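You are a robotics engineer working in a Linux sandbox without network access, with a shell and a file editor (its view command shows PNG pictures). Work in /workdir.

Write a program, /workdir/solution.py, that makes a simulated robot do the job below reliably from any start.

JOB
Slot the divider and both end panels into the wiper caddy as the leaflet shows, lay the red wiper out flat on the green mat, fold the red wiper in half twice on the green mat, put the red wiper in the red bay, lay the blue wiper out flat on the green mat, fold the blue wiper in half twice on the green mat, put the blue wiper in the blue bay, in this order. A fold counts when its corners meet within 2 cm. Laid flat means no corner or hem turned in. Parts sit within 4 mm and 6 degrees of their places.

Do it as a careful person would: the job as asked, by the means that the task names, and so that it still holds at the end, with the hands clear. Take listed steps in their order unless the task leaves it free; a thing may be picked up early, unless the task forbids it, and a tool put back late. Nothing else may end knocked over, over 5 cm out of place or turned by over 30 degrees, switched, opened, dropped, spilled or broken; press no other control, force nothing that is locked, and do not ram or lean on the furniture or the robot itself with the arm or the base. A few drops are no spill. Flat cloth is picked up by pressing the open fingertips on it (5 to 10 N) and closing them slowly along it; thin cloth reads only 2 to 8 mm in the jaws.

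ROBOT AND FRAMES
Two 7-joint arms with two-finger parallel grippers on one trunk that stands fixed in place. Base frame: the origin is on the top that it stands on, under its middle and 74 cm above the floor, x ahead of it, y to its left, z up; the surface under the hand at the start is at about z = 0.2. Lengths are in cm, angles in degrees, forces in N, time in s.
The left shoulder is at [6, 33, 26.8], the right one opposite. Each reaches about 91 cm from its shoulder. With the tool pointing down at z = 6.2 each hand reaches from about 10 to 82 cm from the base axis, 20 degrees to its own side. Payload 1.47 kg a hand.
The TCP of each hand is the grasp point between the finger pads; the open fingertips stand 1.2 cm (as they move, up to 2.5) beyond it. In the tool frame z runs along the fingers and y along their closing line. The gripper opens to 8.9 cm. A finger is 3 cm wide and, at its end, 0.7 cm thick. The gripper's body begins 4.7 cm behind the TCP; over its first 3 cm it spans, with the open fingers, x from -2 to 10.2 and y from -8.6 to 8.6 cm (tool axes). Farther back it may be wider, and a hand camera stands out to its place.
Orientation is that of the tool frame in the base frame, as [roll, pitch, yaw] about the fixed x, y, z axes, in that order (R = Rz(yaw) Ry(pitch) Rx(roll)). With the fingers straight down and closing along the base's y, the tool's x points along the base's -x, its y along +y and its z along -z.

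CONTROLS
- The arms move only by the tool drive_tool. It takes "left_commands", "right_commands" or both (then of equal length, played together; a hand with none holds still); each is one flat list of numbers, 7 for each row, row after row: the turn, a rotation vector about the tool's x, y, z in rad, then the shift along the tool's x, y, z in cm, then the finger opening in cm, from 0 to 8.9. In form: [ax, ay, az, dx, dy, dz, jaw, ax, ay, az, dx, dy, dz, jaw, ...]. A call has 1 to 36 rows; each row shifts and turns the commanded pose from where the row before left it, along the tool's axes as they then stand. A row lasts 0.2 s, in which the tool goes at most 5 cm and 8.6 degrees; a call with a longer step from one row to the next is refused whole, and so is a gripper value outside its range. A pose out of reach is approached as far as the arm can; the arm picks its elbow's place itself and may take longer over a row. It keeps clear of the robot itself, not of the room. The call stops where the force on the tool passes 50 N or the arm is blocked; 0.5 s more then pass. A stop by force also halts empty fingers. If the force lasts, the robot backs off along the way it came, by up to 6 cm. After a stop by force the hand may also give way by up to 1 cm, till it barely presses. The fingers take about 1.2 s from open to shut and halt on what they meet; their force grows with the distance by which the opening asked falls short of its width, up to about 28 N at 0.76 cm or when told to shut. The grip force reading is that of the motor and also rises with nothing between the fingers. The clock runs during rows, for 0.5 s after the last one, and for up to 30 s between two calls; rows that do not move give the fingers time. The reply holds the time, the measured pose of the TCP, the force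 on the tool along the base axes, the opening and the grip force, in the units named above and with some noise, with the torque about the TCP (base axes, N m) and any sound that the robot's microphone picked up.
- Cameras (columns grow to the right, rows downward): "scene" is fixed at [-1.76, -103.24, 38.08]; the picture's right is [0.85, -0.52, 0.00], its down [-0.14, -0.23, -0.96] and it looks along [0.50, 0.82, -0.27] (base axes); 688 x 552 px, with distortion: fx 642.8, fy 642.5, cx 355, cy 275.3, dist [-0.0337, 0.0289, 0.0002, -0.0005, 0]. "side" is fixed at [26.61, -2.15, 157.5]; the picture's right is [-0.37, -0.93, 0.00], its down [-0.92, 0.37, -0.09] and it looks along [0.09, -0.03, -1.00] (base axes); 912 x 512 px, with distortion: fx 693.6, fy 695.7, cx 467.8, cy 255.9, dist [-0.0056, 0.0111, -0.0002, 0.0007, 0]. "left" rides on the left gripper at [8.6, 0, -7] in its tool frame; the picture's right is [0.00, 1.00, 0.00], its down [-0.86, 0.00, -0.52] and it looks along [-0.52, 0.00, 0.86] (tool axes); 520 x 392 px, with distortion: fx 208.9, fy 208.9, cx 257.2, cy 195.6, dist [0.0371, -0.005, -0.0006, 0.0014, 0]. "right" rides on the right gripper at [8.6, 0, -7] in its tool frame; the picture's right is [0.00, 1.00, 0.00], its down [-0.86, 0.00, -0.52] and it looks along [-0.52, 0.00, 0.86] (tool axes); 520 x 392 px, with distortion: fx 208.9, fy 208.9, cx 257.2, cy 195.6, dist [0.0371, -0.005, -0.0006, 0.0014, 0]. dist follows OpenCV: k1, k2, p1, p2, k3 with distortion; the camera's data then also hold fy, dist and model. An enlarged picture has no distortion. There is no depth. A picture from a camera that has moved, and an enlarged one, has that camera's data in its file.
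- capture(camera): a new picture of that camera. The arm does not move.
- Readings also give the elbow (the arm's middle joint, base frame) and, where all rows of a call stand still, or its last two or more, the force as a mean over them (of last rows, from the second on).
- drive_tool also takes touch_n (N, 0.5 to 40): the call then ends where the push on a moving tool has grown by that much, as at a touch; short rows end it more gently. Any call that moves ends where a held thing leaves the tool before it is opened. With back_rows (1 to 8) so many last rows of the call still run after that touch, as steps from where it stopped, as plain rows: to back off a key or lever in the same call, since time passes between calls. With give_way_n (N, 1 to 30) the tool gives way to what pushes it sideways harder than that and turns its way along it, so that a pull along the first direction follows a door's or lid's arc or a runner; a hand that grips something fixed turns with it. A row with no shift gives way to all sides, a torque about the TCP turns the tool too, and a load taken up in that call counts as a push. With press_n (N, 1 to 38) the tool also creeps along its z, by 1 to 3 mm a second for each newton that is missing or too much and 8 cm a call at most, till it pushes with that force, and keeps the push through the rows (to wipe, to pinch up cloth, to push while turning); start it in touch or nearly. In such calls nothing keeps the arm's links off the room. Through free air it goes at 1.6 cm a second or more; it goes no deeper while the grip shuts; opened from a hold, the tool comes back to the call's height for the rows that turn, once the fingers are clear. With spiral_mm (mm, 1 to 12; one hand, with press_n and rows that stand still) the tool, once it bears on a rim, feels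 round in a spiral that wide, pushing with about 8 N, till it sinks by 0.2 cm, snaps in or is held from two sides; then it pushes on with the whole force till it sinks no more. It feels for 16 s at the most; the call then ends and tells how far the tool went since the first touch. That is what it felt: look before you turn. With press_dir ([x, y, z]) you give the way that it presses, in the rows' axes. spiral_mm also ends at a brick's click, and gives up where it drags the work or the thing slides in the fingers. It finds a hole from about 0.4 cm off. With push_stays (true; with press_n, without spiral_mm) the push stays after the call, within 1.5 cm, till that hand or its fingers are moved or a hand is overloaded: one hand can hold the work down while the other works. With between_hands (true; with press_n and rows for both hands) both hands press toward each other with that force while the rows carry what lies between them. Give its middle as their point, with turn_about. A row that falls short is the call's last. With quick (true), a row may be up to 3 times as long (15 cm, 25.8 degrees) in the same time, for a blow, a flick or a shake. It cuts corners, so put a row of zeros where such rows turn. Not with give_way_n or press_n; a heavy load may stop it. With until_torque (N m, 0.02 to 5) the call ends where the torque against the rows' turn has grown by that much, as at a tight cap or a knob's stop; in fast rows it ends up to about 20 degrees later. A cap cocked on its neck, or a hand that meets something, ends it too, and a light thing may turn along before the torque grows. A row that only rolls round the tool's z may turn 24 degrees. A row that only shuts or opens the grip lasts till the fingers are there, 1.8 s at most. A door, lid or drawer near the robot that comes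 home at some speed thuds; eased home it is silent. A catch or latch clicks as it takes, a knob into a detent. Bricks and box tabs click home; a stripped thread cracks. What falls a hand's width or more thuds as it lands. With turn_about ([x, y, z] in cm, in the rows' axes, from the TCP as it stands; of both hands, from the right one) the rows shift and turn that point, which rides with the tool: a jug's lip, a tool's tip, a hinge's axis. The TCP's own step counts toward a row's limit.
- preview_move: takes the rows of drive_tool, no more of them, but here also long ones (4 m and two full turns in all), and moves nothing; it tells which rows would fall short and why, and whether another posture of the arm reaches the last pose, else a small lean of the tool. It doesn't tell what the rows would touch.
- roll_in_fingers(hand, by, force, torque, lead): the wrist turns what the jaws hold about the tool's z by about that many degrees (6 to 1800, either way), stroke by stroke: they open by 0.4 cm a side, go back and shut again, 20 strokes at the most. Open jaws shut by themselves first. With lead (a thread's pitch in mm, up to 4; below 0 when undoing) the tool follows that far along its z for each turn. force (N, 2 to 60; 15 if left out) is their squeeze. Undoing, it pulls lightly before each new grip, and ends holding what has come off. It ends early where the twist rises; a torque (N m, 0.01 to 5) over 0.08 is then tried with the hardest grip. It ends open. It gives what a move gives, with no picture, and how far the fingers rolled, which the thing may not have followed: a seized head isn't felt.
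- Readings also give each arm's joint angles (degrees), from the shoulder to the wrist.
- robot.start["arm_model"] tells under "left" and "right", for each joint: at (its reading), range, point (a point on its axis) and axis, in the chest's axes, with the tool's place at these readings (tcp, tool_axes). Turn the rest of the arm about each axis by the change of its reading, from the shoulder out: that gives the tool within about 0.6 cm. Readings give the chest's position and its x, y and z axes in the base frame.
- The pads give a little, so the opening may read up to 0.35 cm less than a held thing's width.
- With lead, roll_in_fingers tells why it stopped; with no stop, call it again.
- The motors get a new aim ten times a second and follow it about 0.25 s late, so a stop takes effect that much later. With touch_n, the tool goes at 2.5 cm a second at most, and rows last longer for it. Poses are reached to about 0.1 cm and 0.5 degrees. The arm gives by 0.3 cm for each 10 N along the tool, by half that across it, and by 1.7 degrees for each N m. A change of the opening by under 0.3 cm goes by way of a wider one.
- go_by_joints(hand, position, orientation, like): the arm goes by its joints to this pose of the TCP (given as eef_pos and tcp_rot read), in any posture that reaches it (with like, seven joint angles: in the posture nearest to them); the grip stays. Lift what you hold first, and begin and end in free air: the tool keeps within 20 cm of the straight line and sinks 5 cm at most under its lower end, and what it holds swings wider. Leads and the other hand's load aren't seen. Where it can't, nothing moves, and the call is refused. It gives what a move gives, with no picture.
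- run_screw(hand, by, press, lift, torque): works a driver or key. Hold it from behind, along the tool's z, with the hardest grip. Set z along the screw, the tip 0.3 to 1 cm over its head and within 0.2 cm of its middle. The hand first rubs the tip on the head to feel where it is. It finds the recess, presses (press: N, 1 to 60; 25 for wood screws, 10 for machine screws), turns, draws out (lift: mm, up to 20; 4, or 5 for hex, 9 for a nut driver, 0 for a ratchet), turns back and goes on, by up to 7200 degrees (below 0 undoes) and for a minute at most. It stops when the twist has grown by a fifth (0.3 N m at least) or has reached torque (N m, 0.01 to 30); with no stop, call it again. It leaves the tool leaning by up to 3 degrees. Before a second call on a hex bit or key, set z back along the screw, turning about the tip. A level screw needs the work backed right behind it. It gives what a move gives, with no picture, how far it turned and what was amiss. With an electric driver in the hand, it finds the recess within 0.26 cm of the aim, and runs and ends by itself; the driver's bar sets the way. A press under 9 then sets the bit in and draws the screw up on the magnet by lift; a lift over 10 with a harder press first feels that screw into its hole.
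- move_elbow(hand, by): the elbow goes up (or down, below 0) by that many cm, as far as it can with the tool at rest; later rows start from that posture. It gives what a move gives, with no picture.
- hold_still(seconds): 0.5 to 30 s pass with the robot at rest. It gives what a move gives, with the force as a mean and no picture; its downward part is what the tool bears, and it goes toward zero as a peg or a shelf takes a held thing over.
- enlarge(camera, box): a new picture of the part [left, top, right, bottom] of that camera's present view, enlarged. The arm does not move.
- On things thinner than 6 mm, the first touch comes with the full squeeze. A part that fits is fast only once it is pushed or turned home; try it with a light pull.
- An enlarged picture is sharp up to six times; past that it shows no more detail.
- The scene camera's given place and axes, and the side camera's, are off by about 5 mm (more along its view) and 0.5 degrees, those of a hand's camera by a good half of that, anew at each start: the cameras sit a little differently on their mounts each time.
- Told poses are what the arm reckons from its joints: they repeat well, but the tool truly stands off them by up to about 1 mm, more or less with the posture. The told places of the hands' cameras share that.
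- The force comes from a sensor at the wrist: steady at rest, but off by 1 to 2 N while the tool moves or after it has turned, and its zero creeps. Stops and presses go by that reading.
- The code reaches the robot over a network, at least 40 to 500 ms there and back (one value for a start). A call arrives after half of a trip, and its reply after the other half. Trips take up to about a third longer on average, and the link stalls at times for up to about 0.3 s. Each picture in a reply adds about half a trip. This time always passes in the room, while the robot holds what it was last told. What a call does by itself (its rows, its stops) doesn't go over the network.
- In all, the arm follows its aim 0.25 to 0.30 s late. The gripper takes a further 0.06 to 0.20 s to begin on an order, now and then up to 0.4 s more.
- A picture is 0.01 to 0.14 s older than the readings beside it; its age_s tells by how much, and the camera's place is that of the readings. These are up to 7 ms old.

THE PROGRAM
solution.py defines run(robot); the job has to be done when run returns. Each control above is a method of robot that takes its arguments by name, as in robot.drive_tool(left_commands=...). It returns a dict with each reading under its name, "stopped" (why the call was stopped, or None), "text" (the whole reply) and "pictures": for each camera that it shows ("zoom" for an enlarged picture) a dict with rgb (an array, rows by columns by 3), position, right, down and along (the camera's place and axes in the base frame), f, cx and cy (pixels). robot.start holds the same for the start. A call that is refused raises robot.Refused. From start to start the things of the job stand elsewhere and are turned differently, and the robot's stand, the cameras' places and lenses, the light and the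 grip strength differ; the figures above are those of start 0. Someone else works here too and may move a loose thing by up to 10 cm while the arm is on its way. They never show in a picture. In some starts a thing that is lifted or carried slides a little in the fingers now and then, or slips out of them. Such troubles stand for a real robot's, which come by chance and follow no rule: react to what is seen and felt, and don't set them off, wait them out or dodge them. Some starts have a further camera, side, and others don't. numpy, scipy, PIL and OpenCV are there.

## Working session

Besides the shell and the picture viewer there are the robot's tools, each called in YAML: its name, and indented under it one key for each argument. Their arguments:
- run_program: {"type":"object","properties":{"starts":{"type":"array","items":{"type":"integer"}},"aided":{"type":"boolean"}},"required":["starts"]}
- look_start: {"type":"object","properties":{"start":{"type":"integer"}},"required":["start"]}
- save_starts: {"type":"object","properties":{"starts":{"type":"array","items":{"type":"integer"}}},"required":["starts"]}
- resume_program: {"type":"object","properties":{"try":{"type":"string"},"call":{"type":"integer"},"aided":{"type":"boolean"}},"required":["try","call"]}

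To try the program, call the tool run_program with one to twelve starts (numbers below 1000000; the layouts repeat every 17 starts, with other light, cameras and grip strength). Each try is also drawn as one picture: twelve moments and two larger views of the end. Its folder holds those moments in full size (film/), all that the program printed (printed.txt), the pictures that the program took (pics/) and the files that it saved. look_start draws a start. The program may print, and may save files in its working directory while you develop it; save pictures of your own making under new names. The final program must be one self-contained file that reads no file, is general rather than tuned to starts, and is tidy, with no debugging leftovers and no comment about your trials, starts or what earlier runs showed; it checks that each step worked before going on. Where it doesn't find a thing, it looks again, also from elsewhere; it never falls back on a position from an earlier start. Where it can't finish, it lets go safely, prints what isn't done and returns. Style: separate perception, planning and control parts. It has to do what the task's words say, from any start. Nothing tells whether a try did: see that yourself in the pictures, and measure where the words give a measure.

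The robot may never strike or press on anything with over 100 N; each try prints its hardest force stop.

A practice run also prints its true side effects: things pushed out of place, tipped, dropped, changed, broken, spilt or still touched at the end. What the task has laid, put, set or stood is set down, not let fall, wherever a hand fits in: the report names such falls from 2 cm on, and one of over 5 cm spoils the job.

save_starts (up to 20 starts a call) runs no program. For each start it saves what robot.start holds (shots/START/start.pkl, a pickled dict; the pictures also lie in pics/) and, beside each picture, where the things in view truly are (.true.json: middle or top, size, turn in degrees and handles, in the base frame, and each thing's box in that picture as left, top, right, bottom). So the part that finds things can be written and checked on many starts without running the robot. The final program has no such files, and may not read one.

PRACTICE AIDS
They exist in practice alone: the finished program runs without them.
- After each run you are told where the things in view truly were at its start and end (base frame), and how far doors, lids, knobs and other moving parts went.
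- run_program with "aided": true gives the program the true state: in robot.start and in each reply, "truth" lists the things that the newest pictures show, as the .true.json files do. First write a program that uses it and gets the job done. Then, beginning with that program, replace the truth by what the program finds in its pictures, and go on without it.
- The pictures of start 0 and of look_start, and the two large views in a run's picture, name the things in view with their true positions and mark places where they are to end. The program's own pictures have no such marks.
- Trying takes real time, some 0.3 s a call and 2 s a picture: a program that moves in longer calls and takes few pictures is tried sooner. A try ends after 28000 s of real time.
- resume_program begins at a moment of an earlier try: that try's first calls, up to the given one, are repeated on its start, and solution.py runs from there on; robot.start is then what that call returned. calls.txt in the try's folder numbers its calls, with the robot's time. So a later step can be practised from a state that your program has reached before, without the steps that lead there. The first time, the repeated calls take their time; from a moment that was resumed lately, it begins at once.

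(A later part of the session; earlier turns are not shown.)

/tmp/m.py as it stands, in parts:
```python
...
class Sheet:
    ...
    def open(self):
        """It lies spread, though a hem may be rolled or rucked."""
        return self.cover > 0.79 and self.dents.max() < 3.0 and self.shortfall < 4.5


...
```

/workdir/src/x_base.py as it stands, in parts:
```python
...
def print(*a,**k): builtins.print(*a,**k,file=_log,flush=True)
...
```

```bash
cd /workdir; for s in 5000 5005 5004; do echo == $s; cut -c1-200 runs/047_start$s/printed.txt | head -50; done; ls runs/047_start5000 runs/047_start5000/pics | head -80; cat src/z_dev.py
```

```text
== 5000
   47 s  Done: find the caddy.
  115 s  Done: slot in the divider at +0 cm.
  157 s  Done: slot in the end panel at +18 cm.
  194 s  Done: slot in the end panel at -18 cm.
  205 s  Done: measure the cleared mat.
  784 s  Trouble: the red wiper was not found.
  876 s  The red wiper lies flat to about 0.7 cm.
  908 s  Trouble: the pinch missed a layer of the cloth.
 1007 s  The red wiper lies flat to about 0.4 cm.
 1045 s  Trouble: the pinch missed a layer of the cloth.
 1120 s  The red wiper lies flat to about 0.4 cm.
 1149 s  Trouble: the pinch missed a layer of the cloth.
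 1210 s  The red wiper lies flat to about 0.4 cm.
 1267 s  The red wiper is folded; its layers meet to about 0.7 cm.
 1328 s  Trouble: the corners of the fold do not meet.
 1919 s  The red wiper lies flat to about 0.7 cm.
 1952 s  Trouble: the pinch missed a layer of the cloth.
 2313 s  The red wiper lies flat to about 0.3 cm.
 2347 s  Trouble: the pinch missed a layer of the cloth.
 2519 s  The red wiper lies flat to about 0.3 cm.
 2554 s  Trouble: the pinch missed a layer of the cloth.
Stopped: the corners of the red wiper do not come to meet. Not done: flatten, fold and stow the red wiper; flatten, fold and stow the blue wiper.
== 5005
   42 s  Done: find the caddy.
  105 s  Done: slot in the divider at +0 cm.
  149 s  Done: slot in the end panel at +18 cm.
  190 s  Done: slot in the end panel at -18 cm.
  199 s  Done: measure the cleared mat.
  542 s  The red wiper lies flat to about 0.5 cm.
  588 s  Trouble: the red wiper was not found.
  634 s  Trouble: stopped in row 20 (left hand): the held thing left the tool.
 1008 s  The red wiper lies flat to about 0.8 cm.
 1047 s  The red wiper is folded; its layers meet to about 1.3 cm.
 1047 s  Trouble: the hands do not reach the middle of the wiper.
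 1285 s  Trouble: a pose was out of reach.
 1403 s  The red wiper lies flat to about 0.6 cm.
 1433 s  Trouble: the pinch missed a layer of the cloth.
 1470 s  Trouble: the red wiper was not found.
 1481 s  The red wiper lies flat to about 0.5 cm.
 1539 s  Trouble: the red wiper was not found.
 1545 s  Trouble: a pose was out of reach.
 1926 s  The red wiper lies flat to about 0.7 cm.
 1970 s  Trouble: the red wiper was not found.
 2144 s  The red wiper lies flat to about 0.5 cm.
 2180 s  Trouble: the pinch missed a layer of the cloth.
 2286 s  Trouble: a pose was out of reach.
 2377 s  The red wiper lies flat to about 0.6 cm.
 2430 s  Trouble: the red wiper was not found.
Stopped: the corners of the red wiper do not come to meet. Not done: flatten, fold and stow the red wiper; flatten, fold and stow the blue wiper.
== 5004
   43 s  Done: find the caddy.
  104 s  Done: slot in the divider at +0 cm.
  139 s  Done: slot in the end panel at +18 cm.
  196 s  Done: slot in the end panel at -18 cm.
  206 s  Done: measure the cleared mat.
  441 s  Trouble: stopped in row 3 (left hand): the held thing left the tool.
  645 s  Trouble: stopped in row 13 (right hand): the held thing left the tool.
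  854 s  Trouble: stopped in row 13 (right hand): the held thing left the tool.
 1068 s  Trouble: stopped in row 13 (right hand): the held thing left the tool.
 1276 s  Trouble: stopped in row 13 (right hand): the held thing left the tool.
 1488 s  Trouble: stopped in row 14 (right hand): the held thing left the tool.
 1715 s  Trouble: stopped in row 19 (right hand): the held thing left the tool.
 1942 s  Trouble: stopped in row 21 (right hand): the held thing left the tool.
 2163 s  Trouble: stopped in row 21 (right hand): the held thing left the tool.
 2384 s  Trouble: stopped in row 14 (right hand): the held thing left the tool.
Stopped: the time is up. Not done: flatten, fold and stow the red wiper; flatten, fold and stow the blue wiper.
runs/047_start5000:
calls.txt
film
film.png
pics
printed.txt
solution.py

runs/047_start5000/pics:
000_left.json
000_left.png
000_right.json
000_right.png
000_scene.json
000_scene.png
000_side.json
000_side.png
005_right.json
005_right.png
013_zoom.json
013_zoom.png
020_zoom.json
020_zoom.png
027_zoom.json
027_zoom.png
036_zoom.json
036_zoom.png
041_left.json
041_left.png
048_left.json
048_left.png
061_zoom.json
061_zoom.png
085_zoom.json
085_zoom.png
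093_zoom.json
093_zoom.png
1002_right.json
1002_right.png
1003_zoom.json
1003_zoom.png
1031_left.json
1031_left.png
1032_zoom.json
1032_zoom.png
1047_left.json
1047_left.png
1048_zoom.json
1048_zoom.png
1060_left.json
1060_left.png
1061_zoom.json
1061_zoom.png
1073_left.json
1073_left.png
1074_zoom.json
1074_zoom.png
1085_left.json
1085_left.png
1086_zoom.json
1086_zoom.png
1098_left.json
1098_left.png
1099_zoom.json
1099_zoom.png
1114_left.json
1114_left.png
1115_zoom.json
1115_zoom.png
1126_left.json
1126_left.png
1127_zoom.json
1127_zoom.png
1143_right.json
1143_right.png
1144_zoom.json
1144_zoom.png
114_zoom.json
114_zoom.png
1165_right.json


# ---- development harness
import builtins, pickle, time, traceback
np.set_printoptions(precision=2, suppress=True, linewidth=200)
_log = open('log.txt', 'w'); DATA = []; STATE = {}; CALLS = []
def log(*a): builtins.print('%6.1f' % STATE['job'].rig.reply['t'] if 'job' in STATE else '', *a, file=_log, flush=True)
def r1(v): return np.round(np.asarray(v, float), 1).tolist()
def r2(v): return np.round(np.asarray(v, float), 2).tolist()
def true(name):
    T = STATE.get('truth') or []
    return [t for t in (T['things'] if isinstance(T, dict) else T) if t['name'] == name]
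def tc(colour):
    t = true(colour + ' wiper')
    return np.array(t[0]['own_corners']) if t else None
def tcs(colour):
    t = true(colour + ' wiper')
    if not t: return 'unseen'
    C = np.array(t[0]['own_corners']); D = norm(C[:, None] - C)
    return f"TRUE {r1(C)} open {t[0]['lies_open']} top {t[0]['top_z']} sides {r1([D[i, (i + 1) % 4] for i in range(4)])} max {D.max():.1f}"
class Spy:
    def __init__(s, robot): s.r = robot; s.start = robot.start; s.Refused = robot.Refused; s.n = 0
    def __getattr__(s, k):
        def f(**kw):
            try: r = getattr(s.r, k)(**kw)
            except s.Refused as e: log('      REFUSED', k, str(e)[:150]); raise
            if k in ('capture', 'enlarge'):
                STATE['truth'] = r.get('truth'); p = next(iter(r['pictures'].values())); s.n += 1
                rig = STATE['job'].rig
                DATA.append(dict(n=s.n, hand=kw['camera'], tag=STATE.get('tag'), t=rig.reply['t'], at={h: rig.at[h].copy() for h in HANDS}, err=rig.errors.get(kw['camera']), truth=r.get('truth'),
                                 pic={**p, 'rgb': cv2.imencode('.jpg', p['rgb'][..., ::-1], [1, 95, cv2.IMWRITE_JPEG_SAMPLING_FACTOR, cv2.IMWRITE_JPEG_SAMPLING_FACTOR_444])[1]}))
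            elif k == 'preview_move':
                if 'fall short' in r['text']: log('      preview:', r['text'][:120].replace('\n', ' '))
            else:
                if k == 'go_by_joints': log('      joints', kw['hand'][0], r1(r[kw['hand'] + '_joint angles']), f"{r['t'] - STATE['job'].rig.reply['t']:.1f}s")
                if k == 'drive_tool': CALLS.append((STATE.get('tag'), {a: b for a, b in kw.items() if 'commands' not in a}, {a: b for a, b in r.items() if a not in ('pictures', 'truth', 'text')}))
                x = [l for l in r['text'].split('\n') if not l.startswith(('t:', 'left_', 'right_', 'chest', 'left joints', 'right joints', 'truth', 'head pan', 'stops so far')) and 'changed by as much' not in l]
                if x: log('      !', ' | '.join(x)[:220])
            return r
        return f
def traced(cls, name, after=None):
    f = getattr(cls, name)
    def g(self, *a, **k):
        old = STATE.get('tag'); STATE['tag'] = name if cls is Job else old
        if cls is Job and not after: log('>', name, *[x for x in a if isinstance(x, (str, int, float))])
        try: r = f(self, *a, **k)
        except Trouble as e: log('  TROUBLE in', name, e); raise
        finally: STATE['tag'] = old
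        if after: log(' ', name, after(self, a, r))
        return r
    setattr(cls, name, g)
def gaps(colour):
    C = tc(colour)
    if C is None: return 'GAPS ?'
    D = norm(C[:, None] - C); return f"GAPS {r1(sorted(D[np.triu_indices(4, 1)]))}"
def _see(self, a, o):
    s = read_sheet(o); past = STATE.get('past')
    DATA[-1].update(outline=o.points, colour=a[0], trail=past and past.trail, stage=STATE.get('stage'), end=STATE.get('end'))
    return (f"#{DATA[-1]['n']} {DATA[-1]['hand'][0]} cover {s.cover:.3f} fault {s.fault:.1f} dent {r1(s.dents)} ruck {r2(s.rucks)} curl {r1(s.curls)} mat {self.table.on_mat(o):.2f}\n         {tcs(a[0])}")
def _ins(self, a, p):
    T = true('caddy ' + p.kind)
    if not T: return f'{p.score:.2f}'
    k = min(T, key=lambda t: norm(np.array(t['centre'][:2]) - p.frame.origin))
    return f"#{DATA[-1]['n']} {a[0]} {p.score:.2f} err {r2(Frame(np.array(k['centre'][:2]), k['yaw']).into(p.frame.origin))} {wrap(p.frame.angle - k['yaw'], 180):.1f} yaw {a[2]:.0f}"
traced(Job, 'survey', lambda s, a, r: f"{r2(s.table.caddy.origin)} {s.table.caddy.angle:.2f} {({h: r2(e) for h, e in s.rig.errors.items()})}")
traced(Job, 'look_over_mat', lambda s, a, r: f"{r1(s.table.mat.frame.origin)} {s.table.mat.frame.angle:.1f} room {s.table.spot()[1]:.1f} spot {r1(s.table.spot()[0].origin)} {[(p.kind, r2(p.score), r1(p.frame.origin)) for p in s.loose]}")
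traced(Job, 'see_wiper', _see); traced(Job, 'inspect', _ins)
traced(Job, 'plan_transfer', lambda s, a, r: r and f"{r[0]} {r[1]} pick {r1(r[2][:4])} place {r1(r[3][-1][:4])}")
_mp = measure_panel
def measure_panel(view, panel):
    r = STATE['mp'] = _mp(view, panel); return r
def _seated(s, a, r):
    g = seated(s.table, *a); m = r; r = sits_at(m, g); T = true('caddy ' + a[0]); C = true('wiper caddy')
    k = min(T, key=lambda t: norm(np.array(t['centre'][:2]) - g.frame.origin)) if T else None
    return f"#{DATA[-1]['n']} {r} score {m.score:.2f} off {r2(m.frame.origin - g.frame.origin)} {m.frame.angle - g.frame.angle:.1f} caddy {r2(s.table.caddy.origin)} {s.table.caddy.angle:.1f} TRUE {C and (C[0]['centre'], C[0]['yaw'])} {k and (k['centre'], k['yaw'], k['tilt'])}"
traced(Job, 'see_slot', _seated)
traced(Rig, 'slot_panel', lambda s, a, r: f"{r} {r2(s.at[a[0]][2] - a[1][-1][2] - 1)}")
def _off(p):
    C = tc(STATE['colour']); return r1(norm(C[:, :2] - p).min()) if C is not None else '?'
traced(Job, 'stroke', lambda s, a, r: f"{r} {[(r1(p), r1(d)) for p, d in a[0]]}")
traced(Job, 'bay_content', lambda s, a, r: f"RESULT bay #{DATA[-1]['n']} {r and r1(cv2.minAreaRect(np.float32(r.points))[1])} {r and r1(np.abs(s.table.bay(a[0]).into(r.points)).max(0))} {gaps(a[0])} {tcs(a[0])}")
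traced(Job, 'find_caddy_again', lambda s, a, r: f"{r2(s.table.caddy.origin)} {s.table.caddy.angle:.1f}")
def before(cls, name, fn):
    f = getattr(cls, name)
    def g(self, *a, **k): fn(self, *a); return f(self, *a, **k)
    setattr(cls, name, g)
before(Job, 'lay_from_pair', lambda s, c, P, hem, past: log(f"  pair {'H' if hem else 'D'} at {r1([p.place for p in P])} off {[_off(p.place) for p in P]} w {[p.width for p in P]} lays {past.hem_lays}"))
before(Job, 'slide', lambda s, c, sheet, past: STATE.update(past=past))
before(Job, 'flatten', lambda s, c, *a: STATE.update(past=None, colour=c, stage=0, end=None))
before(Job, 'fold', lambda s, *a: STATE.update(stage=min(2, STATE['stage'] + 1)))
before(Job, 'stow', lambda s, *a: STATE.update(stage=3))
before(Job, 'hang', lambda s, hold, frame, most, *a: log('   hang turn', round(hold.turn(frame)), r1(a)))
_rf = read_folded
def read_folded(outline, creaseward):
    k = _rf(outline, creaseward); C = tc(STATE['colour']); st = STATE['stage']; DATA[-1].update(creaseward=creaseward)
    log(f"  folded{st} #{DATA[-1]['n']} misfit {k.misfit(WIPER / min(st, 2)):.1f} depths {r1(k.depths)} widths {r1(k.widths)} ang {k.frame.angle:.1f} true {C is not None and r1(np.c_[k.frame.into(C[:, :2]), C[:, 2]])} {gaps(STATE['colour'])}")
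    return k
_lo = Rig.lay_over
def lay_over(s, paths, ahead):
    hs = list(paths); log('  layover', STATE['stage'], 'ahead', r1(ahead), {h: (r1(p[0][:2]), round(winding(h, p[0])), r2(s.opening(h))) for h, p in paths.items()})
    if STATE['stage'] == 2:
        s.move({h: p[1] for h, p in paths.items()}, speed=1.5); s.shift(HANDS); old = STATE.get('tag'); STATE['tag'] = 'lifted'; s.view(hs[0], [150, 140, 370, 306]); STATE['tag'] = old
        C = tc(STATE['colour']); log('   lifted', f"#{DATA[-1]['n']}", [r2(s.opening(h)) for h in hs])
    _lo(s, paths, ahead)
Rig.lay_over = lay_over
before(Job, 'iron', lambda s, sheet, past: (STATE.update(past=past), curled_corners(sheet, past) and log('  IRON', curled_corners(sheet, past))))
traced(Rig, 'right_panel', lambda s, a, r: f"{r} {a[0]} {r1(a[1][0])} {[(t['centre'], t['yaw'], t['tilt']) for t in true('caddy end panel') + true('caddy divider')]}")
for _n in ('insert', 'clear_round', 'move_aside', 'take_out', 'right', 'lay_from_tip', 'flatten', 'fold', 'stand_up', 'stow', 'unstow', 'let_go'): traced(Job, _n)
traced(Rig, 'empty_handed', lambda s, a, r: ' '.join(f"{h[0]} {'MISS' if h in r else 'ok'} {s.opening(h):.2f};" for h in a[0]))
traced(Rig, 'tauten', lambda s, a, r: f"{r:.1f} gap {norm(s.at['left'][:2] - s.at['right'][:2]):.1f}")
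def peek(label, at=None, half=14):
    job = STATE['job']; rig = job.rig; v = View(rig.robot.start['pictures']['scene']); old = STATE.get('tag'); STATE['tag'] = label
    at = np.mean([rig.at[h][:3] for h in HANDS], 0) - [0, 0, 3] if at is None else np.array(at, float)
    u, w = v.project(at); r = half * v.focal[0] / norm(at - v.eye); u = np.clip(u, r, 687 - r); w = np.clip(w, .8 * r, 551 - .8 * r)
    rig.robot.enlarge(camera='scene', box=[int(u - r), int(w - .8 * r), int(u + r), int(w + .8 * r)]); STATE['tag'] = old
    log('   peek', label, f"#{DATA[-1]['n']}", tcs(STATE['colour']))
def handpeek(label, h):
    old = STATE.get('tag'); STATE['tag'] = label; STATE['job'].rig.view(h, [150, 140, 370, 306]); STATE['tag'] = old
    log('   peek', label, f"#{DATA[-1]['n']}", tcs(STATE['colour']))
STARTS = {1257.18: 0, 1232.08: 1, 1211.96: 2, 1226.53: 3, 1345.01: 4, 1314.85: 5, 1108.65: 6, 1046.91: 7, 1377.31: 8, 929.67: 9, 1156.95: 10, 1314.57: 11, 1606.28: 12, 1325.99: 13, 1399.92: 14, 1312.35: 15, 1419.73: 16, 1679.01: 17, 1322.64: 18, 1720.66: 19, 1134.21: 20, 1384.76: 21, 1345.09: 22, 1609.22: 23, 1734.38: 24, 1341.41: 25, 1318.41: 26, 1402.23: 27, 1306.52: 28, 1126.08: 29, 1153.59: 30, 1371.22: 31, 1175.08: 32, 1373.84: 33}
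def start_number(job):
    P = job.rig.robot.start['pictures']; return STARTS.get(round(P['scene']['f'] + P['scene']['position'][0] * 7 + P['left']['f'] * 3, 2), 0)
T0 = time.time()
def late(limit): return time.time() - T0 > limit
_init = Job.__init__
def __init(self, robot): STATE['job'] = self; _init(self, robot)
Job.__init__ = __init
_run = run
def run(robot):
    t0 = time.time()
    try: _run(Spy(robot))
    except Exception: log(traceback.format_exc())
    log('end; real', round(time.time() - t0))
    pickle.dump(DATA, open('data.pkl', 'wb')); pickle.dump(CALLS, open('calls.pkl', 'wb'))
```

```bash
cd /workdir; cat src/e_plan.py | sed -n '/class Hold/,$p'
```

```text
class Hold:
    """Both hands on one edge of a wiper. Its frame has y along that edge."""
    frame: Frame
    pinches: dict
    yaws: dict
    spread: float = 0.0

    def offset(self, hand):
        y = self.frame.into(self.pinches[hand].place)[1]
        return y + np.sign(y) * self.spread

    def turn(self, frame):
        return wrap(frame.angle - self.frame.angle)

    def pose(self, hand, frame, x, z, lean=0.0, raised=1.0, jaw=0.0):
        pinch, y = self.pinches[hand], self.offset(hand)
        yaw = self.yaws[hand] + self.turn(frame) + raised * pinch.skew
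        tilt = leaning(along(yaw), np.sign(y * along(yaw) @ frame.axes[1]) * pinch.splay) + leaning(frame.axes[0], lean)
        return fingertips_at(hand, frame.out([x, y]), z, yaw, jaw, tilt)

    def paths(self, frame, way):
        """The hands' paths that take the held edge through (x, z) or (x, z, lean) in a frame."""
        return {hand: [self.pose(hand, frame, *stage) for stage in way] for hand in HANDS}

    def grips(self):
        return {hand: self.pose(hand, self.frame, 0.0, TIP_ON_CLOTH, raised=0.0, jaw=pinch.width) for hand, pinch in self.pinches.items()}

    def fits(self, table):
        """Whether the hands have room at the grips, and reach them with no more lean than is meant."""
        grips = self.grips()
        return (all(abs(norm(p[4:6]) - abs(self.pinches[hand].splay)) < 0.6 and table.suits(hand, [p]) for hand, p in grips.items())
                and clearance(grips) > ARMS_APART)

    def lifting(self, frame, x, lean=0.0):
        """From the pinch to hanging free over a place."""
        between = Frame((self.frame.origin + frame.origin) / 2, self.frame.angle + self.turn(frame) / 2)
        stages = (self.frame, 0.0, 7.0, 0.0, 0.0), (between, 0.0, 18.0, 0.0, 0.5), (frame, 0.0, 30.0), (frame, x, 30.0, lean)
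        return {hand: [self.pose(hand, *stage) for stage in stages] for hand in HANDS}

    def outward(self, frame):
        return {hand: along(heading(pinch.outward) + self.turn(frame)) for hand, pinch in self.pinches.items()}

    def gap(self):
        return abs(self.offset("left") - self.offset("right"))


def holds(frame, pinches):
    """The holds with these pinches, those with the cameras outboard first."""
    options = []
    for hand, pinch in pinches.items():
        outboard = frame.angle - 90 * np.sign(frame.into(pinch.place)[1])
        yaws = [wound(hand, frame.origin, heading(pinch.outward) + flip) for flip in (90, -90)]
        options.append(sorted(yaws, key=lambda yaw: max(100, abs(wrap(yaw + pinch.skew - outboard))) + twist(hand, pose(frame.origin, 0, yaw, 0)) / 9))
    return [Hold(frame, pinches, dict(zip(pinches, yaws))) for yaws in itertools.product(*options)]


def stroking_ways(table, strokes, at):
    """Each hand's poses at the start and the end of one or two strokes (start, shift), easiest first."""
    def choices(hand, start, shift):
        for turn in range(0, 360, 45):
            yaw = wound(hand, start, table.mat.frame.angle + turn)
            path = [fingertips_at(hand, xy, TIP_ON_CLOTH, yaw, STROKE_JAW) for xy in (start, start + shift)]
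            if table.suits(hand, path) and all(strain(hand, p) == 0 and norm(p[4:6]) < 16 for p in path):
                cost = abs(yaw - at[hand][3]) / 60 + max(0, twist(hand, path[0]) - 110) / 15 + sum(norm(p[4:6]) for p in path) / 5
                yield cost + norm(start - SHOULDER[hand]) / 10, hand, path

    options = []
    for hands in itertools.permutations(HANDS, len(strokes)):
        for chosen in itertools.product(*(choices(hand, *stroke) for hand, stroke in zip(hands, strokes))):
            paths = {hand: path for _, hand, path in chosen}
            gap = min(clearance({hand: paths[hand][k] for hand in HANDS}) for k in (0, 1)) if len(paths) > 1 else 6.0
            if gap > 3.0:
                options.append((sum(cost for cost, _, _ in chosen) - min(gap, 6.0), paths))
    return [paths for _, paths in sorted(options, key=lambda option: option[0])[:4]]


# ---------------------------------------------------------------- planning: laying a wiper flat

SPLAYS = ((0, 0), (12, 0), (0, 12), (12, 12), (21, 0), (0, 21), (21, -9), (-9, 21), (19, 19))
NEARLY_FLAT = 1.35


@dataclass
class Progress:
    """What has been tried on a wiper that is to lie flat."""
    trail: np.ndarray = None
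    hung_from: str = None
    slides: int = 0
    hem_lays: int = 0
    setbacks: int = 0
    near_misses: int = 0
    ironed: list = field(default_factory=list)

    @property
    def tolerance(self):
        """The ripple that is put up with: what many slides do not take out stays."""
        return min(0.65 + 0.09 * self.near_misses, NEARLY_FLAT)

    def laid(self, trail, hung_from):
        self.trail, self.hung_from, self.slides, self.setbacks, self.ironed = trail, hung_from, 0, 0, []
        self.hem_lays = self.hem_lays + 1 if hung_from == "hem" else 0


def lies_flat(table, outline, sheet, past):
    """Whether a wiper lies flat and on the mat."""
    return (sheet.ripple < past.tolerance and table.on_mat(outline) > (0.97 if past.slides < 3 else 0.93)
            and abs(sheet.frame.angle - table.mat.frame.angle) < 20)


def curled_corners(sheet, past):
    """The corners of a nearly flat wiper that are to be ironed: once, and once more where slides do not help either."""
    return [k for k, curl in enumerate(sheet.curls)
            if sheet.open and sheet.cover > 0.96 and curl > 0.55 and past.ironed.count(k) < 1 + (past.slides > 3)]


def ironing_ways(table, corner, outward, at):
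    """One hand and its two poses: the inner finger rests on the cloth while the outer one slides off its corner."""
    options = []
    for hand, flip, slant in itertools.product(HANDS, (90, -90), (0, 20, -20, 38, -38)):
        u, yaw = along(heading(outward) + slant), wound(hand, corner, heading(outward) + slant + flip)
        path = [fingertips_at(hand, corner - outward - back * u, TIP_ON_CLOTH, yaw, jaw) for back, jaw in ((5.2, STROKE_JAW), (2.4, 6.0))]
        if table.suits(hand, path) and all(norm(p[4:6]) < 14 and abs(p[4:6] @ across(u)) < 2.5 for p in path):
            options.append((abs(slant) + abs(yaw - at[hand][3]) / 6 + twist(hand, path[0]) / 9 + norm(corner - at[hand][:2]) / 2, hand, path))
    return [option[1:] for option in sorted(options, key=lambda option: option[0])]


def slides_for(table, sheet, past):
    """Slides (leading side, shift) that roll out the worst hem of an open wiper or centre a flat one, best first."""
    spot, room = table.spot()
    if not sheet.open or abs(sheet.frame.angle - spot.angle) > 20:
        return []
    outward = along(sheet.frame.angle + np.array([270.0, 0.0, 90.0, 180.0]))
    (x, y), (wall, edge) = spot.into(sheet.points).T, np.array(table.free_span()) - table.mat.frame.into(spot.origin)[1]
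    free = y.min() - wall - 6.0, room - 0.4 - x.max(), edge + 1.0 - y.max(), x.min() + room + 4.0
    home = np.array([0.3 - x.mean(), min(0.0, edge - 1.0 - y.max()) + max(0.0, wall + 7.0 - y.min())]) @ spot.axes
    if sheet.ripple < past.tolerance:
        wanted = [(int((outward @ home).argmax()), (outward @ home).max())]
    else:
        suspect = (sheet.rucks + sheet.dents / (12 if sheet.cover > 0.96 else 40)
                   - (0 if past.trail is None else 0.012 * outward @ past.trail))
        worst = int(suspect.argmax())
        lack = WIPER - min(norm(sheet.points[k] - sheet.points[k - 1]) for k in (worst, worst - 2))
        wanted = [((worst + 2) % 4, np.clip(2 * lack + 1.5, 3.0, 7.0)), (worst, 3.5)]
    slides = []
    for (side, amount), part in itertools.product(wanted, (1.0, 0.7)):
        length, sideways = part * min(amount, free[side]), across(outward[side])
        if length > min(1.6, 0.6 * amount) and length > 0.5:
            slides.append((side, length * outward[side] + np.clip(home @ sideways, -length / 4, length / 4) * sideways))
    return slides


def slide_strokes(sheet, side, shift):
    """Sets of strokes that draw a wiper along by one side: at its corners, parting a little to keep that side
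    straight; where the hands do not get there, farther in, or at its middle."""
    first, second = (corner.point + STROKE_INSET * corner.inward for corner in (sheet.corners[side], sheet.corners[(side + 1) % 4]))
    u, apart = unit(second - first), 0.12 * norm(shift)
    pairs = [[(first + a * u, shift - apart * u), (second - b * u, shift + apart * u)] for a, b in ((0, 0), (5, 0), (0, 5))]
    return pairs + [[((first + second) / 2, shift)]]


def abreast(table, pinches, angle):
    """The holds that come side by side when turned to an angle, each with the way that their edge then faces."""
    found = []
    for splays, direction in itertools.product(SPLAYS, (1, -1)):
        right, left = (replace(pinch, splay=splay) for pinch, splay in zip(pinches[::direction], splays))
        turn = float(wrap(heading(left.place - right.place) - 90 - angle))
        if abs(turn) < 105 and norm(left.place - right.place) > 9:
            frame = Frame((left.place + right.place) / 2, angle + turn)
            found += [(abs(turn) - 15 * direction + 2 * np.abs(splays).sum(), hold, direction)
                      for hold in holds(frame, {"left": left, "right": right}) if hold.fits(table)]
    return [option[1:] for option in sorted(found, key=lambda option: option[0])]


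def laying_ways(room, direction, is_hem):
    """Ways (x, z, lean) to lower a hanging wiper and draw it along the mat, longest drag first."""
    length = WIPER - HEM_DEPTH
    if direction > 0:
        end = room - 2.5 if is_hem else 5.5
        styles = [(room - 4 - length - drag, end, lean, -16.0 * is_hem) for drag, lean in ((4, 8), (4, 22), (1, 22), (-2, 30))]
    else:
        land = 1.2 - room
        styles = [(land, land + length + drag, 0.0, 0.0) for drag in (4.5, 2.5, 0.5, -2.5)]
    return [[(direction * x, z, lean) for x, z, lean in
             ((land, 30.0, first), (land, 26.5, first), (land + 4, 24.0, first), (end - 2.5, 9.0, last),
              (end, 6.0, last), (end, 3.4, last))] for land, end, first, last in styles]


def spreading_ways(table, pinches, is_hem):
    """Holds with two pinches, each with its way to lay the wiper and that way's frame, easiest first."""
    spot, room = table.spot(WIPER if is_hem else 1.4 * WIPER)
    for style, (hold, direction) in itertools.product(range(4), abreast(table, pinches, spot.angle)):
        yield hold, laying_ways(room, direction if is_hem else 1, is_hem)[style], spot


def kite_way(table, hand, grip, outward, direction):
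    """One hand's path that hangs a wiper from a corner and lays it out along the mat."""
    spot, _ = table.spot()
    low, _ = table.free_span()
    wall = low - table.mat.frame.into(spot.origin)[1]
    tail, head = (wall + 3.0, wall + 39.0) if direction > 0 else (wall + 46.5, wall + 9.5)
    turn = wrap(spot.angle + 90 * direction - heading(outward))
    yaw = wound(hand, spot.origin, grip[3] + turn)
    raised = grip[:2] + [min(0.0, 0.6 * (spot.origin[0] - grip[0])), 0.0]
    way = [(grip[:2], grip[2] + 8.0, grip[3]), (raised, 30.0, grip[3]), ([spot.origin[0], raised[1]], 44.0, (grip[3] + yaw) / 2),
           (spot.out([0, tail - direction]), 44.0, yaw), (spot.out([0, tail]), 37.0, yaw),
           (spot.out([0, tail + 8 * direction]), 31.0, yaw), (spot.out([0, head - 2 * direction]), 8.0, yaw),
           (spot.out([0, head]), 6.0, yaw), (spot.out([0, head - 2 * direction]), 3.4, yaw)]
    return [eased(hand, pose(xy, z, a, 0.0)) for xy, z, a in way]


def kite_ways(table, pinch, at):
    """One hand, its grip, its path and the way that it draws the wiper out, easiest first."""
    options = []
    for hand, flip, direction in itertools.product(HANDS, (90, -90), (1, -1)):
        yaw = wound(hand, pinch.place, heading(pinch.outward) + flip)
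        grip = fingertips_at(hand, pinch.place, TIP_ON_CLOTH, yaw, pinch.width)
        way = kite_way(table, hand, grip, pinch.outward, direction)
        if strain(hand, grip) == 0 and norm(grip[4:6]) < 13 and table.suits(hand, [grip, *way]):
            cost = (abs(way[-1][3] - yaw) + abs(yaw - at[hand][3]) / 2 + 3 * norm(way[3][4:6])
                    + 10 * norm(way[-1][4:6]) + 30 * norm(grip[4:6]) + 2 * norm(pinch.place - SHOULDER[hand]))
            options.append((cost, hand, grip, way, direction * along(table.mat.frame.angle + 90)))
    return [option[1:] for option in sorted(options, key=lambda option: option[0])]


# ---------------------------------------------------------------- planning: folding and stowing

# A wiper is folded by lifting both ends of its middle line till the halves hang together, and laying it over.
FOLD_LAY = ((-10.3, 17.7), (-8.3, 15.3), (-5.3, 14.5), (-1.3, 12.3), (3.7, 7.9), (7.2, 4.7), (8.7, 3.4))
FOLD_LANDS = 2.6
FOLD_TURNS = (0, 16, -16, 32, -32, 48, -48, 64, -64)

# The pinches at the two ends of the middle line, for the first and the second fold: (inset, opening, splay).
OPEN_PINCHES = ((1.9, 4.0, 0.0), (1.9, 4.0, 0.0))
STRIP_PINCHES = ((1.65, 4.0, 22.0), (1.6, 4.0, 5.0))

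# Fingertips take only the layer that they touch. So where two hems lie on each other, they first push the upper one
# in a little, leaning inward, and then rock back onto the lower one.
PEEL_PUSH, PEEL_LEAN = 1.05, 6.0

# A sweep gathers an edge against the inner finger: (outer finger, inner finger, roll), measured in from that edge.
STOW_SWEEP = ((-0.9, 2.8, 6.5), (2.8, 2.8, 11.0))

# A folded wiper furls when it hangs free. So it is towed, with its tail on the mat and then on the caddy's rim.
# The way into a bay, from its middle: (ahead, height, lean back).
BAY_WAY = ((-20.0, 9.0, 0.0), (-12.0, 11.5, 0.0), (-6.0, 11.2, 0.0), (0.0, 8.6, 0.0), (3.6, 6.4, 6.0), (5.0, 4.4, 10.0))
TOW_LENGTH = 8.0


@dataclass
class Fold:
    """A hold on a wiper's middle line, and the frame along whose x it is laid over, forward (1) or backward (-1)."""
    hold: Hold
    frame: Frame
    way: int
    peel: bool

    @property
    def result(self):
        """Where the folded wiper will lie, with x toward its crease."""
        return Frame(self.frame.out([self.way * FOLD_LANDS, 0.0]), self.frame.angle + 90 - 90 * self.way)

    def paths(self):
        """The hands' paths: the grips, three poses on the way up, and the lay."""
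        hold, (x, top) = self.hold, FOLD_LAY[0]
        between = Frame((hold.frame.origin + self.frame.out([self.way * x, 0.0])) / 2, self.frame.angle - hold.turn(self.frame) / 2)
        stages = [(hold.frame, 0.0, 6.5), (hold.frame, 0.0, top), (between, 0.0, top)]
        stages += [(self.frame, self.way * x, z) for x, z in FOLD_LAY]
        return {hand: [grip, *(hold.pose(hand, *stage) for stage in stages)] for hand, grip in hold.grips().items()}

    def peeling(self):
        """The hands' paths before the grips. The one at the hems, named first, pushes the upper hem in while the other waits."""
        (hand, pinch), (other, far) = self.hold.pinches.items()
        inward, grips = unit(far.place - pinch.place), self.hold.grips()
        push = [fingertips_at(hand, pinch.place - back * inward, TIP_ON_CLOTH, grips[hand][3], pinch.width, leaning(inward, PEEL_LEAN))
                for back in (PEEL_PUSH, 0.0)]
        waiting = eased(other, moved(grips[other], 7.0 * inward + [0.0, 5.0 * SIDE[other]], dz=9.0))
        return {hand: push + [grips[hand]] * 2, other: [waiting] * 3 + [moved(grips[other], dz=2.0)]}

    def whole_paths(self):
        before = self.peeling() if self.peel else {hand: [] for hand in HANDS}
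        return {hand: before[hand] + path for hand, path in self.paths().items()}

    def cost(self, table):
        """How awkward the fold is for the arms; infinite where they cannot make it."""
        if not self.hold.fits(table):
            return np.inf
        paths = self.whole_paths()
        gap = min(clearance(dict(zip(paths, step))) for step in zip(*paths.values()))
        if gap < ARMS_APART or not all(table.suits(hand, path) and not any(strain(hand, p) for p in path) for hand, path in paths.items()):
            return np.inf
        return (abs(self.hold.turn(self.frame)) / 3 - min(gap, 6.0)
                + sum(max(0.0, max(twist(hand, p) for p in path) - 120) / 12 + np.ptp([norm(p[4:6]) for p in path[-10:]]) / 2
                      for hand, path in paths.items()))


def folds(table, line, turn, peel=False):
    """Folds along a line, with the wiper turned by so much in the air, as (cost, fold), easiest first."""
    u, spot, sizes = unit(line[1] - line[0]), table.spot()[0], STRIP_PINCHES if peel else OPEN_PINCHES
    pinches = [Pinch(end + inset * way, across(u), opening, splay) for end, way, (inset, opening, splay) in zip(line, (u, -u), sizes)]
    frame = Frame((pinches[0].place + pinches[1].place) / 2, float(heading(u)) - 90)
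    found = [Fold(hold, Frame(spot.origin, frame.angle + turn), way, peel)
             for order in (HANDS, HANDS[::-1]) for hold in holds(frame, dict(zip(order, pinches))) for way in (1, -1)]
    return sorted((pair for pair in ((fold.cost(table), fold) for fold in found) if pair[0] < np.inf), key=lambda pair: pair[0])


def first_folds(table, sheet):
    """Folds of an open wiper, easiest first, counting in the second fold that each one leads to."""
    middles = (sheet.square_corners + np.roll(sheet.square_corners, -1, 0)) / 2
    sequels, last = {}, []
    for turn in FOLD_TURNS:
        options = []
        for cost, fold in folds(table, middles[::2], turn) + folds(table, middles[1::2], turn):
            key = round(float(wrap(fold.result.angle)))
            if key not in sequels:
                line = fold.result.out([[-WIPER / 4, 0.0], [WIPER / 4, 0.0]])
                sequels[key] = min((cost for cost, _ in folds(table, line, 0, peel=True)), default=np.inf)
            (options if sequels[key] < np.inf else last).append((cost + sequels[key], fold))
        yield from (fold for _, fold in sorted(options, key=lambda option: option[0]))
    yield from (fold for _, fold in last)


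def second_folds(table, strip, colour):
    """Folds of a strip, easiest first, with those ahead whose crease comes to face the wiper's bay."""
    entry = table.lane(colour)[0][0]
    for turn in FOLD_TURNS:
        options = [(cost + abs(wrap(fold.result.angle - heading(entry - fold.result.origin))) / 5, fold)
                   for cost, fold in folds(table, strip.middle_line(), turn, peel=True)]
        yield from (fold for _, fold in sorted(options, key=lambda option: option[0]))


def towing(start, places):
    """The frames of a wiper's held edge as it is towed from its start through the places: four to each place."""
    frames = [start]
    for place in places:
        for xy in np.linspace(frames[-1].origin, place, 5)[1:]:
            frames.append(Frame(xy, frames[-1].angle + wrap(heading(xy - frames[-1].out([-TOW_LENGTH, 0.0])) - frames[-1].angle)))
    return frames[1:]


def stowing_ways(table, colour, folded):
    """One hand, its sweep at the middle of a folded wiper's crease, its way into the bay and that way's direction."""
    crease, (places, bay) = Frame(folded.middle_line()[1], folded.frame.angle), table.lane(colour)
    start = Frame(crease.out([-STOW_SWEEP[-1][0], 0.0]), crease.angle)
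    towed = towing(start, [start.out([3.0, 0.0]), *places[:2]])
    square = towed[-1].angle + wrap(bay.angle - towed[-1].angle)
    stages = [(frame, z, 0.0) for frame, z in zip(towed[3:], np.interp(range(9), (0, 4, 8), (6.5, BAY_WAY[0][1], BAY_WAY[1][1])))]
    stages += [(Frame(xy, square), z, lean) for xy, (_, z, lean) in zip(places[2:], BAY_WAY[2:])]
    options = []
    for hand, flip in itertools.product(HANDS, (90, -90)):
        offset = wound(hand, crease.origin, crease.angle + flip) - crease.angle
        sweep = [fingertips_at(hand, crease.out([-(outer + inner) / 2, 0.0]), TIP_ON_CLOTH, crease.angle + offset, inner - outer,
                               leaning(crease.axes[0], roll)) for outer, inner, roll in STOW_SWEEP]
        way = [fingertips_at(hand, frame.origin, z, frame.angle + offset, 0.0, leaning(-frame.axes[0], lean)) for frame, z, lean in stages]
        if table.suits(hand, sweep) and all(twist(hand, p) < MOST_TWIST and table.roomy(p, caddy=False) for p in way):
            cost = 10 * norm(way[-3][4:6]) + 10 * norm(sweep[0][4:6]) + max(twist(hand, p) for p in way) / 4
            options.append((cost + norm(bay.origin - SHOULDER[hand]), hand, sweep, way, bay.axes[0]))
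    return [option[1:] for option in sorted(options, key=lambda option: option[0])]


def unstowing_ways(table, colour):
    """One hand, its grip on a wiper in its bay and its way back to the mat; the camera stays over the divider."""
    bay, (spot, _) = table.bay(colour), table.spot()
    place = bay.out([-np.sign(BAY_AT[colour]), 0.0])
    for hand in sorted(HANDS, key=lambda hand: norm(place - SHOULDER[hand])):
        yaw = wound(hand, place, bay.angle + 180 * (BAY_AT[colour] < 0))
        grip = fingertips_at(hand, place, TIP_ON_CLOTH + CADDY_FLOOR, yaw, TIP_JAW)
        way = [eased(hand, wound_like(hand, pose(xy, z, 0.0, 0.0), grip)) for xy, z in
               ((place, 12.0), (place, 36.0), (spot.out([0.0, -6.0]), 36.0), (spot.out([0.0, -6.0]), 14.0), (spot.origin, 4.0))]
        yield hand, grip, way
```

```bash
cd /workdir; nproc; awk '{print}' runs/047_start5000/calls.txt | sed -n '1,3p'; python - <<'E'
import re
L=open('runs/047_start5000/calls.txt').read().split('\n')
def t(l):
    m=re.findall(r'[\d.]+',l); return m
for l in L:
    m=t(l)
    if len(m)>=2:
        try:
            if 1000<float(m[1])<1075: print(l[:110])
        except: pass
E
for s in 5001 5002 5003 5006 5007 5008 5009 5010 5011; do echo == $s; cut -c1-120 runs/047_start$s/printed.txt | tail -n +6; done; grep -H "end; real" runs/04[0-6]*/log.txt | tail -30
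```

```text
2
1 0.9 s drive_tool
2 7.8 s go_by_joints
3 11.7 s drive_tool
574 1002.6 s drive_tool
575 1003.5 s drive_tool
576 1003.6 s capture
577 1003.9 s preview_move
578 1006.6 s drive_tool
579 1007.4 s drive_tool
580 1007.6 s capture
581 1007.8 s enlarge
582 1010.2 s drive_tool
583 1014.2 s go_by_joints
584 1019.6 s go_by_joints
585 1019.8 s preview_move
586 1024.5 s drive_tool
587 1025.5 s drive_tool
588 1027.0 s drive_tool
589 1028.3 s drive_tool
590 1042.4 s drive_tool
591 1043.5 s drive_tool
592 1044.8 s drive_tool
593 1045.9 s drive_tool
594 1048.4 s drive_tool
595 1050.2 s drive_tool
596 1052.1 s drive_tool
597 1053.4 s drive_tool
598 1056.9 s drive_tool
599 1059.0 s drive_tool
600 1060.7 s go_by_joints
601 1060.9 s preview_move
602 1062.4 s drive_tool
603 1063.2 s drive_tool
604 1063.4 s capture
605 1063.6 s enlarge
606 1064.7 s drive_tool
607 1069.2 s go_by_joints
608 1069.4 s preview_move
609 1072.8 s drive_tool
610 1073.9 s drive_tool
== 5001
  445 s  The red wiper lies flat to about 0.5 cm.
  503 s  The red wiper is folded; its layers meet to about 0.5 cm.
  569 s  The red wiper is folded; its layers meet to about 1.5 cm.
 1074 s  The red wiper lies flat to about 0.3 cm.
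 1127 s  The red wiper is folded; its layers meet to about 0.7 cm.
 1195 s  The red wiper is folded; its layers meet to about 1.5 cm.
 1247 s  Done: flatten, fold and stow the red wiper.
 1557 s  The blue wiper lies flat to about 0.3 cm.
 1607 s  The blue wiper is folded; its layers meet to about 0.6 cm.
 1676 s  The blue wiper is folded; its layers meet to about 0.7 cm.
 1731 s  Done: flatten, fold and stow the blue wiper.
== 5002
  666 s  The red wiper lies flat to about 0.3 cm.
  724 s  The red wiper is folded; its layers meet to about 0.7 cm.
  792 s  The red wiper is folded; its layers meet to about 1.6 cm.
  855 s  Done: flatten, fold and stow the red wiper.
 1223 s  The blue wiper lies flat to about 0.6 cm.
 1272 s  The blue wiper is folded; its layers meet to about 0.2 cm.
 1337 s  The blue wiper is folded; its layers meet to about 1.4 cm.
 1397 s  Done: flatten, fold and stow the blue wiper.
== 5003
  699 s  The red wiper lies flat to about 0.5 cm.
  759 s  The red wiper is folded; its layers meet to about 1.1 cm.
  829 s  The red wiper is folded; its layers meet to about 1.2 cm.
  880 s  Done: flatten, fold and stow the red wiper.
  976 s  Trouble: the wiper slipped from a hand.
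 1310 s  The blue wiper lies flat to about 0.4 cm.
 1366 s  The blue wiper is folded; its layers meet to about 0.5 cm.
 1406 s  Trouble: the pinch missed a layer of the cloth.
 1622 s  The blue wiper lies flat to about 0.4 cm.
 1679 s  The blue wiper is folded; its layers meet to about 0.5 cm.
 1745 s  The blue wiper is folded; its layers meet to about 0.9 cm.
 1800 s  Done: flatten, fold and stow the blue wiper.
== 5006
 1021 s  The red wiper lies flat to about 0.4 cm.
 1073 s  The red wiper is folded; its layers meet to about 0.6 cm.
 1136 s  The red wiper is folded; its layers meet to about 1.4 cm.
 1181 s  Done: flatten, fold and stow the red wiper.
 1433 s  Trouble: a pose was out of reach.
 1485 s  Trouble: stopped in row 22 (left hand): the held thing left the tool.
 1889 s  The blue wiper lies flat to about 0.5 cm.
 1952 s  The blue wiper is folded; its layers meet to about 0.3 cm.
 2022 s  The blue wiper is folded; its layers meet to about 1.5 cm.
 2076 s  Done: flatten, fold and stow the blue wiper.
== 5007
  493 s  The red wiper lies flat to about 0.5 cm.
  550 s  The red wiper is folded; its layers meet to about 0.7 cm.
  612 s  The red wiper is folded; its layers meet to about 1.4 cm.
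  666 s  Done: flatten, fold and stow the red wiper.
 1057 s  The blue wiper lies flat to about 0.6 cm.
 1108 s  The blue wiper is folded; its layers meet to about 0.5 cm.
 1150 s  Trouble: the pinch missed a layer of the cloth.
 1304 s  Trouble: a pose was out of reach.
 1486 s  The blue wiper lies flat to about 0.4 cm.
 1544 s  The blue wiper is folded; its layers meet to about 0.7 cm.
 1610 s  The blue wiper is folded; its layers meet to about 1.4 cm.
 1657 s  Done: flatten, fold and stow the blue wiper.
== 5008
  247 s  Done: measure the cleared mat.
  578 s  The red wiper lies flat to about 0.6 cm.
  633 s  The red wiper is folded; its layers meet to about 0.6 cm.
  680 s  Trouble: the pinch missed a layer of the cloth.
  779 s  The red wiper lies flat to about 0.4 cm.
  833 s  The red wiper is folded; its layers meet to about 0.8 cm.
  902 s  The red wiper is folded; its layers meet to about 1.3 cm.
  947 s  Done: flatten, fold and stow the red wiper.
 1483 s  The blue wiper lies flat to about 0.9 cm.
 1533 s  The blue wiper is folded; its layers meet to about 0.5 cm.
 1602 s  The blue wiper is folded; its layers meet to about 0.7 cm.
 1652 s  Done: flatten, fold and stow the blue wiper.
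== 5009
  456 s  The red wiper lies flat to about 0.3 cm.
  506 s  The red wiper is folded; its layers meet to about 0.9 cm.
  579 s  The red wiper is folded; its layers meet to about 0.8 cm.
  623 s  Done: flatten, fold and stow the red wiper.
 1073 s  The blue wiper lies flat to about 0.8 cm.
 1134 s  The blue wiper is folded; its layers meet to about 0.7 cm.
 1201 s  The blue wiper is folded; its layers meet to about 1.8 cm.
 1250 s  Done: flatten, fold and stow the blue wiper.
== 5010
 1000 s  The red wiper lies flat to about 1.2 cm.
 1052 s  The red wiper is folded; its layers meet to about 0.7 cm.
 1093 s  Trouble: the pinch missed a layer of the cloth.
 1205 s  The red wiper lies flat to about 0.3 cm.
 1260 s  The red wiper is folded; its layers meet to about 0.5 cm.
 1331 s  The red wiper is folded; its layers meet to about 1.5 cm.
 1384 s  Done: flatten, fold and stow the red wiper.
 1795 s  The blue wiper lies flat to about 0.4 cm.
 1855 s  The blue wiper is folded; its layers meet to about 0.6 cm.
 1919 s  The blue wiper is folded; its layers meet to about 0.7 cm.
 1975 s  Done: flatten, fold and stow the blue wiper.
== 5011
  310 s  Done: measure the cleared mat.
  565 s  The red wiper lies flat to about 0.4 cm.
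  632 s  The red wiper is folded; its layers meet to about 1.0 cm.
  714 s  The red wiper is folded; its layers meet to about 1.7 cm.
 1092 s  The red wiper lies flat to about 0.6 cm.
 1164 s  Trouble: the corners of the fold do not meet.
 1423 s  The red wiper lies flat to about 0.9 cm.
 1482 s  The red wiper is folded; its layers meet to about 0.7 cm.
 1564 s  The red wiper is folded; its layers meet to about 1.4 cm.
 1620 s  Done: flatten, fold and stow the red wiper.
 1921 s  The blue wiper lies flat to about 0.5 cm.
 1982 s  The blue wiper is folded; its layers meet to about 0.7 cm.
 2066 s  The blue wiper is folded; its layers meet to about 0.7 cm.
 2128 s  Done: flatten, fold and stow the blue wiper.
runs/040_start13/log.txt: 591.4 end; real 539
runs/041_start0/log.txt:1073.8 end; real 3038
runs/041_start1/log.txt:1328.6 end; real 3056
runs/041_start10/log.txt:1046.3 end; real 1217
runs/041_start12/log.txt:1212.8 end; real 3104
runs/041_start2/log.txt:1198.6 end; real 3073
runs/041_start3/log.txt:1242.9 end; real 3112
runs/041_start4/log.txt:1251.8 end; real 3018
runs/041_start5/log.txt:1199.3 end; real 3142
runs/041_start6/log.txt: 443.9 end; real 537
runs/041_start7/log.txt:1271.6 end; real 3009
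runs/041_start8/log.txt: 401.0 end; real 467
runs/041_start9/log.txt:1226.9 end; real 3103
runs/042_start13/log.txt: 433.8 end; real 104
runs/043_start13/log.txt: 511.8 end; real 361
runs/044_start13/log.txt: 585.0 end; real 403
runs/045_start13/log.txt: 554.4 end; real 439
runs/046_start0/log.txt:1041.4 end; real 3218
runs/046_start1/log.txt:1185.3 end; real 3376
runs/046_start10/log.txt:1032.3 end; real 3186
runs/046_start12/log.txt:1138.3 end; real 3130
runs/046_start14/log.txt:1303.0 end; real 2339
runs/046_start15/log.txt:1287.3 end; real 3523
runs/046_start2/log.txt:1047.8 end; real 3150
runs/046_start3/log.txt:1228.2 end; real 3564
runs/046_start4/log.txt:1204.4 end; real 3518
runs/046_start6/log.txt:1221.4 end; real 3163
runs/046_start7/log.txt:1531.6 end; real 3868
runs/046_start8/log.txt:1140.5 end; real 3193
```

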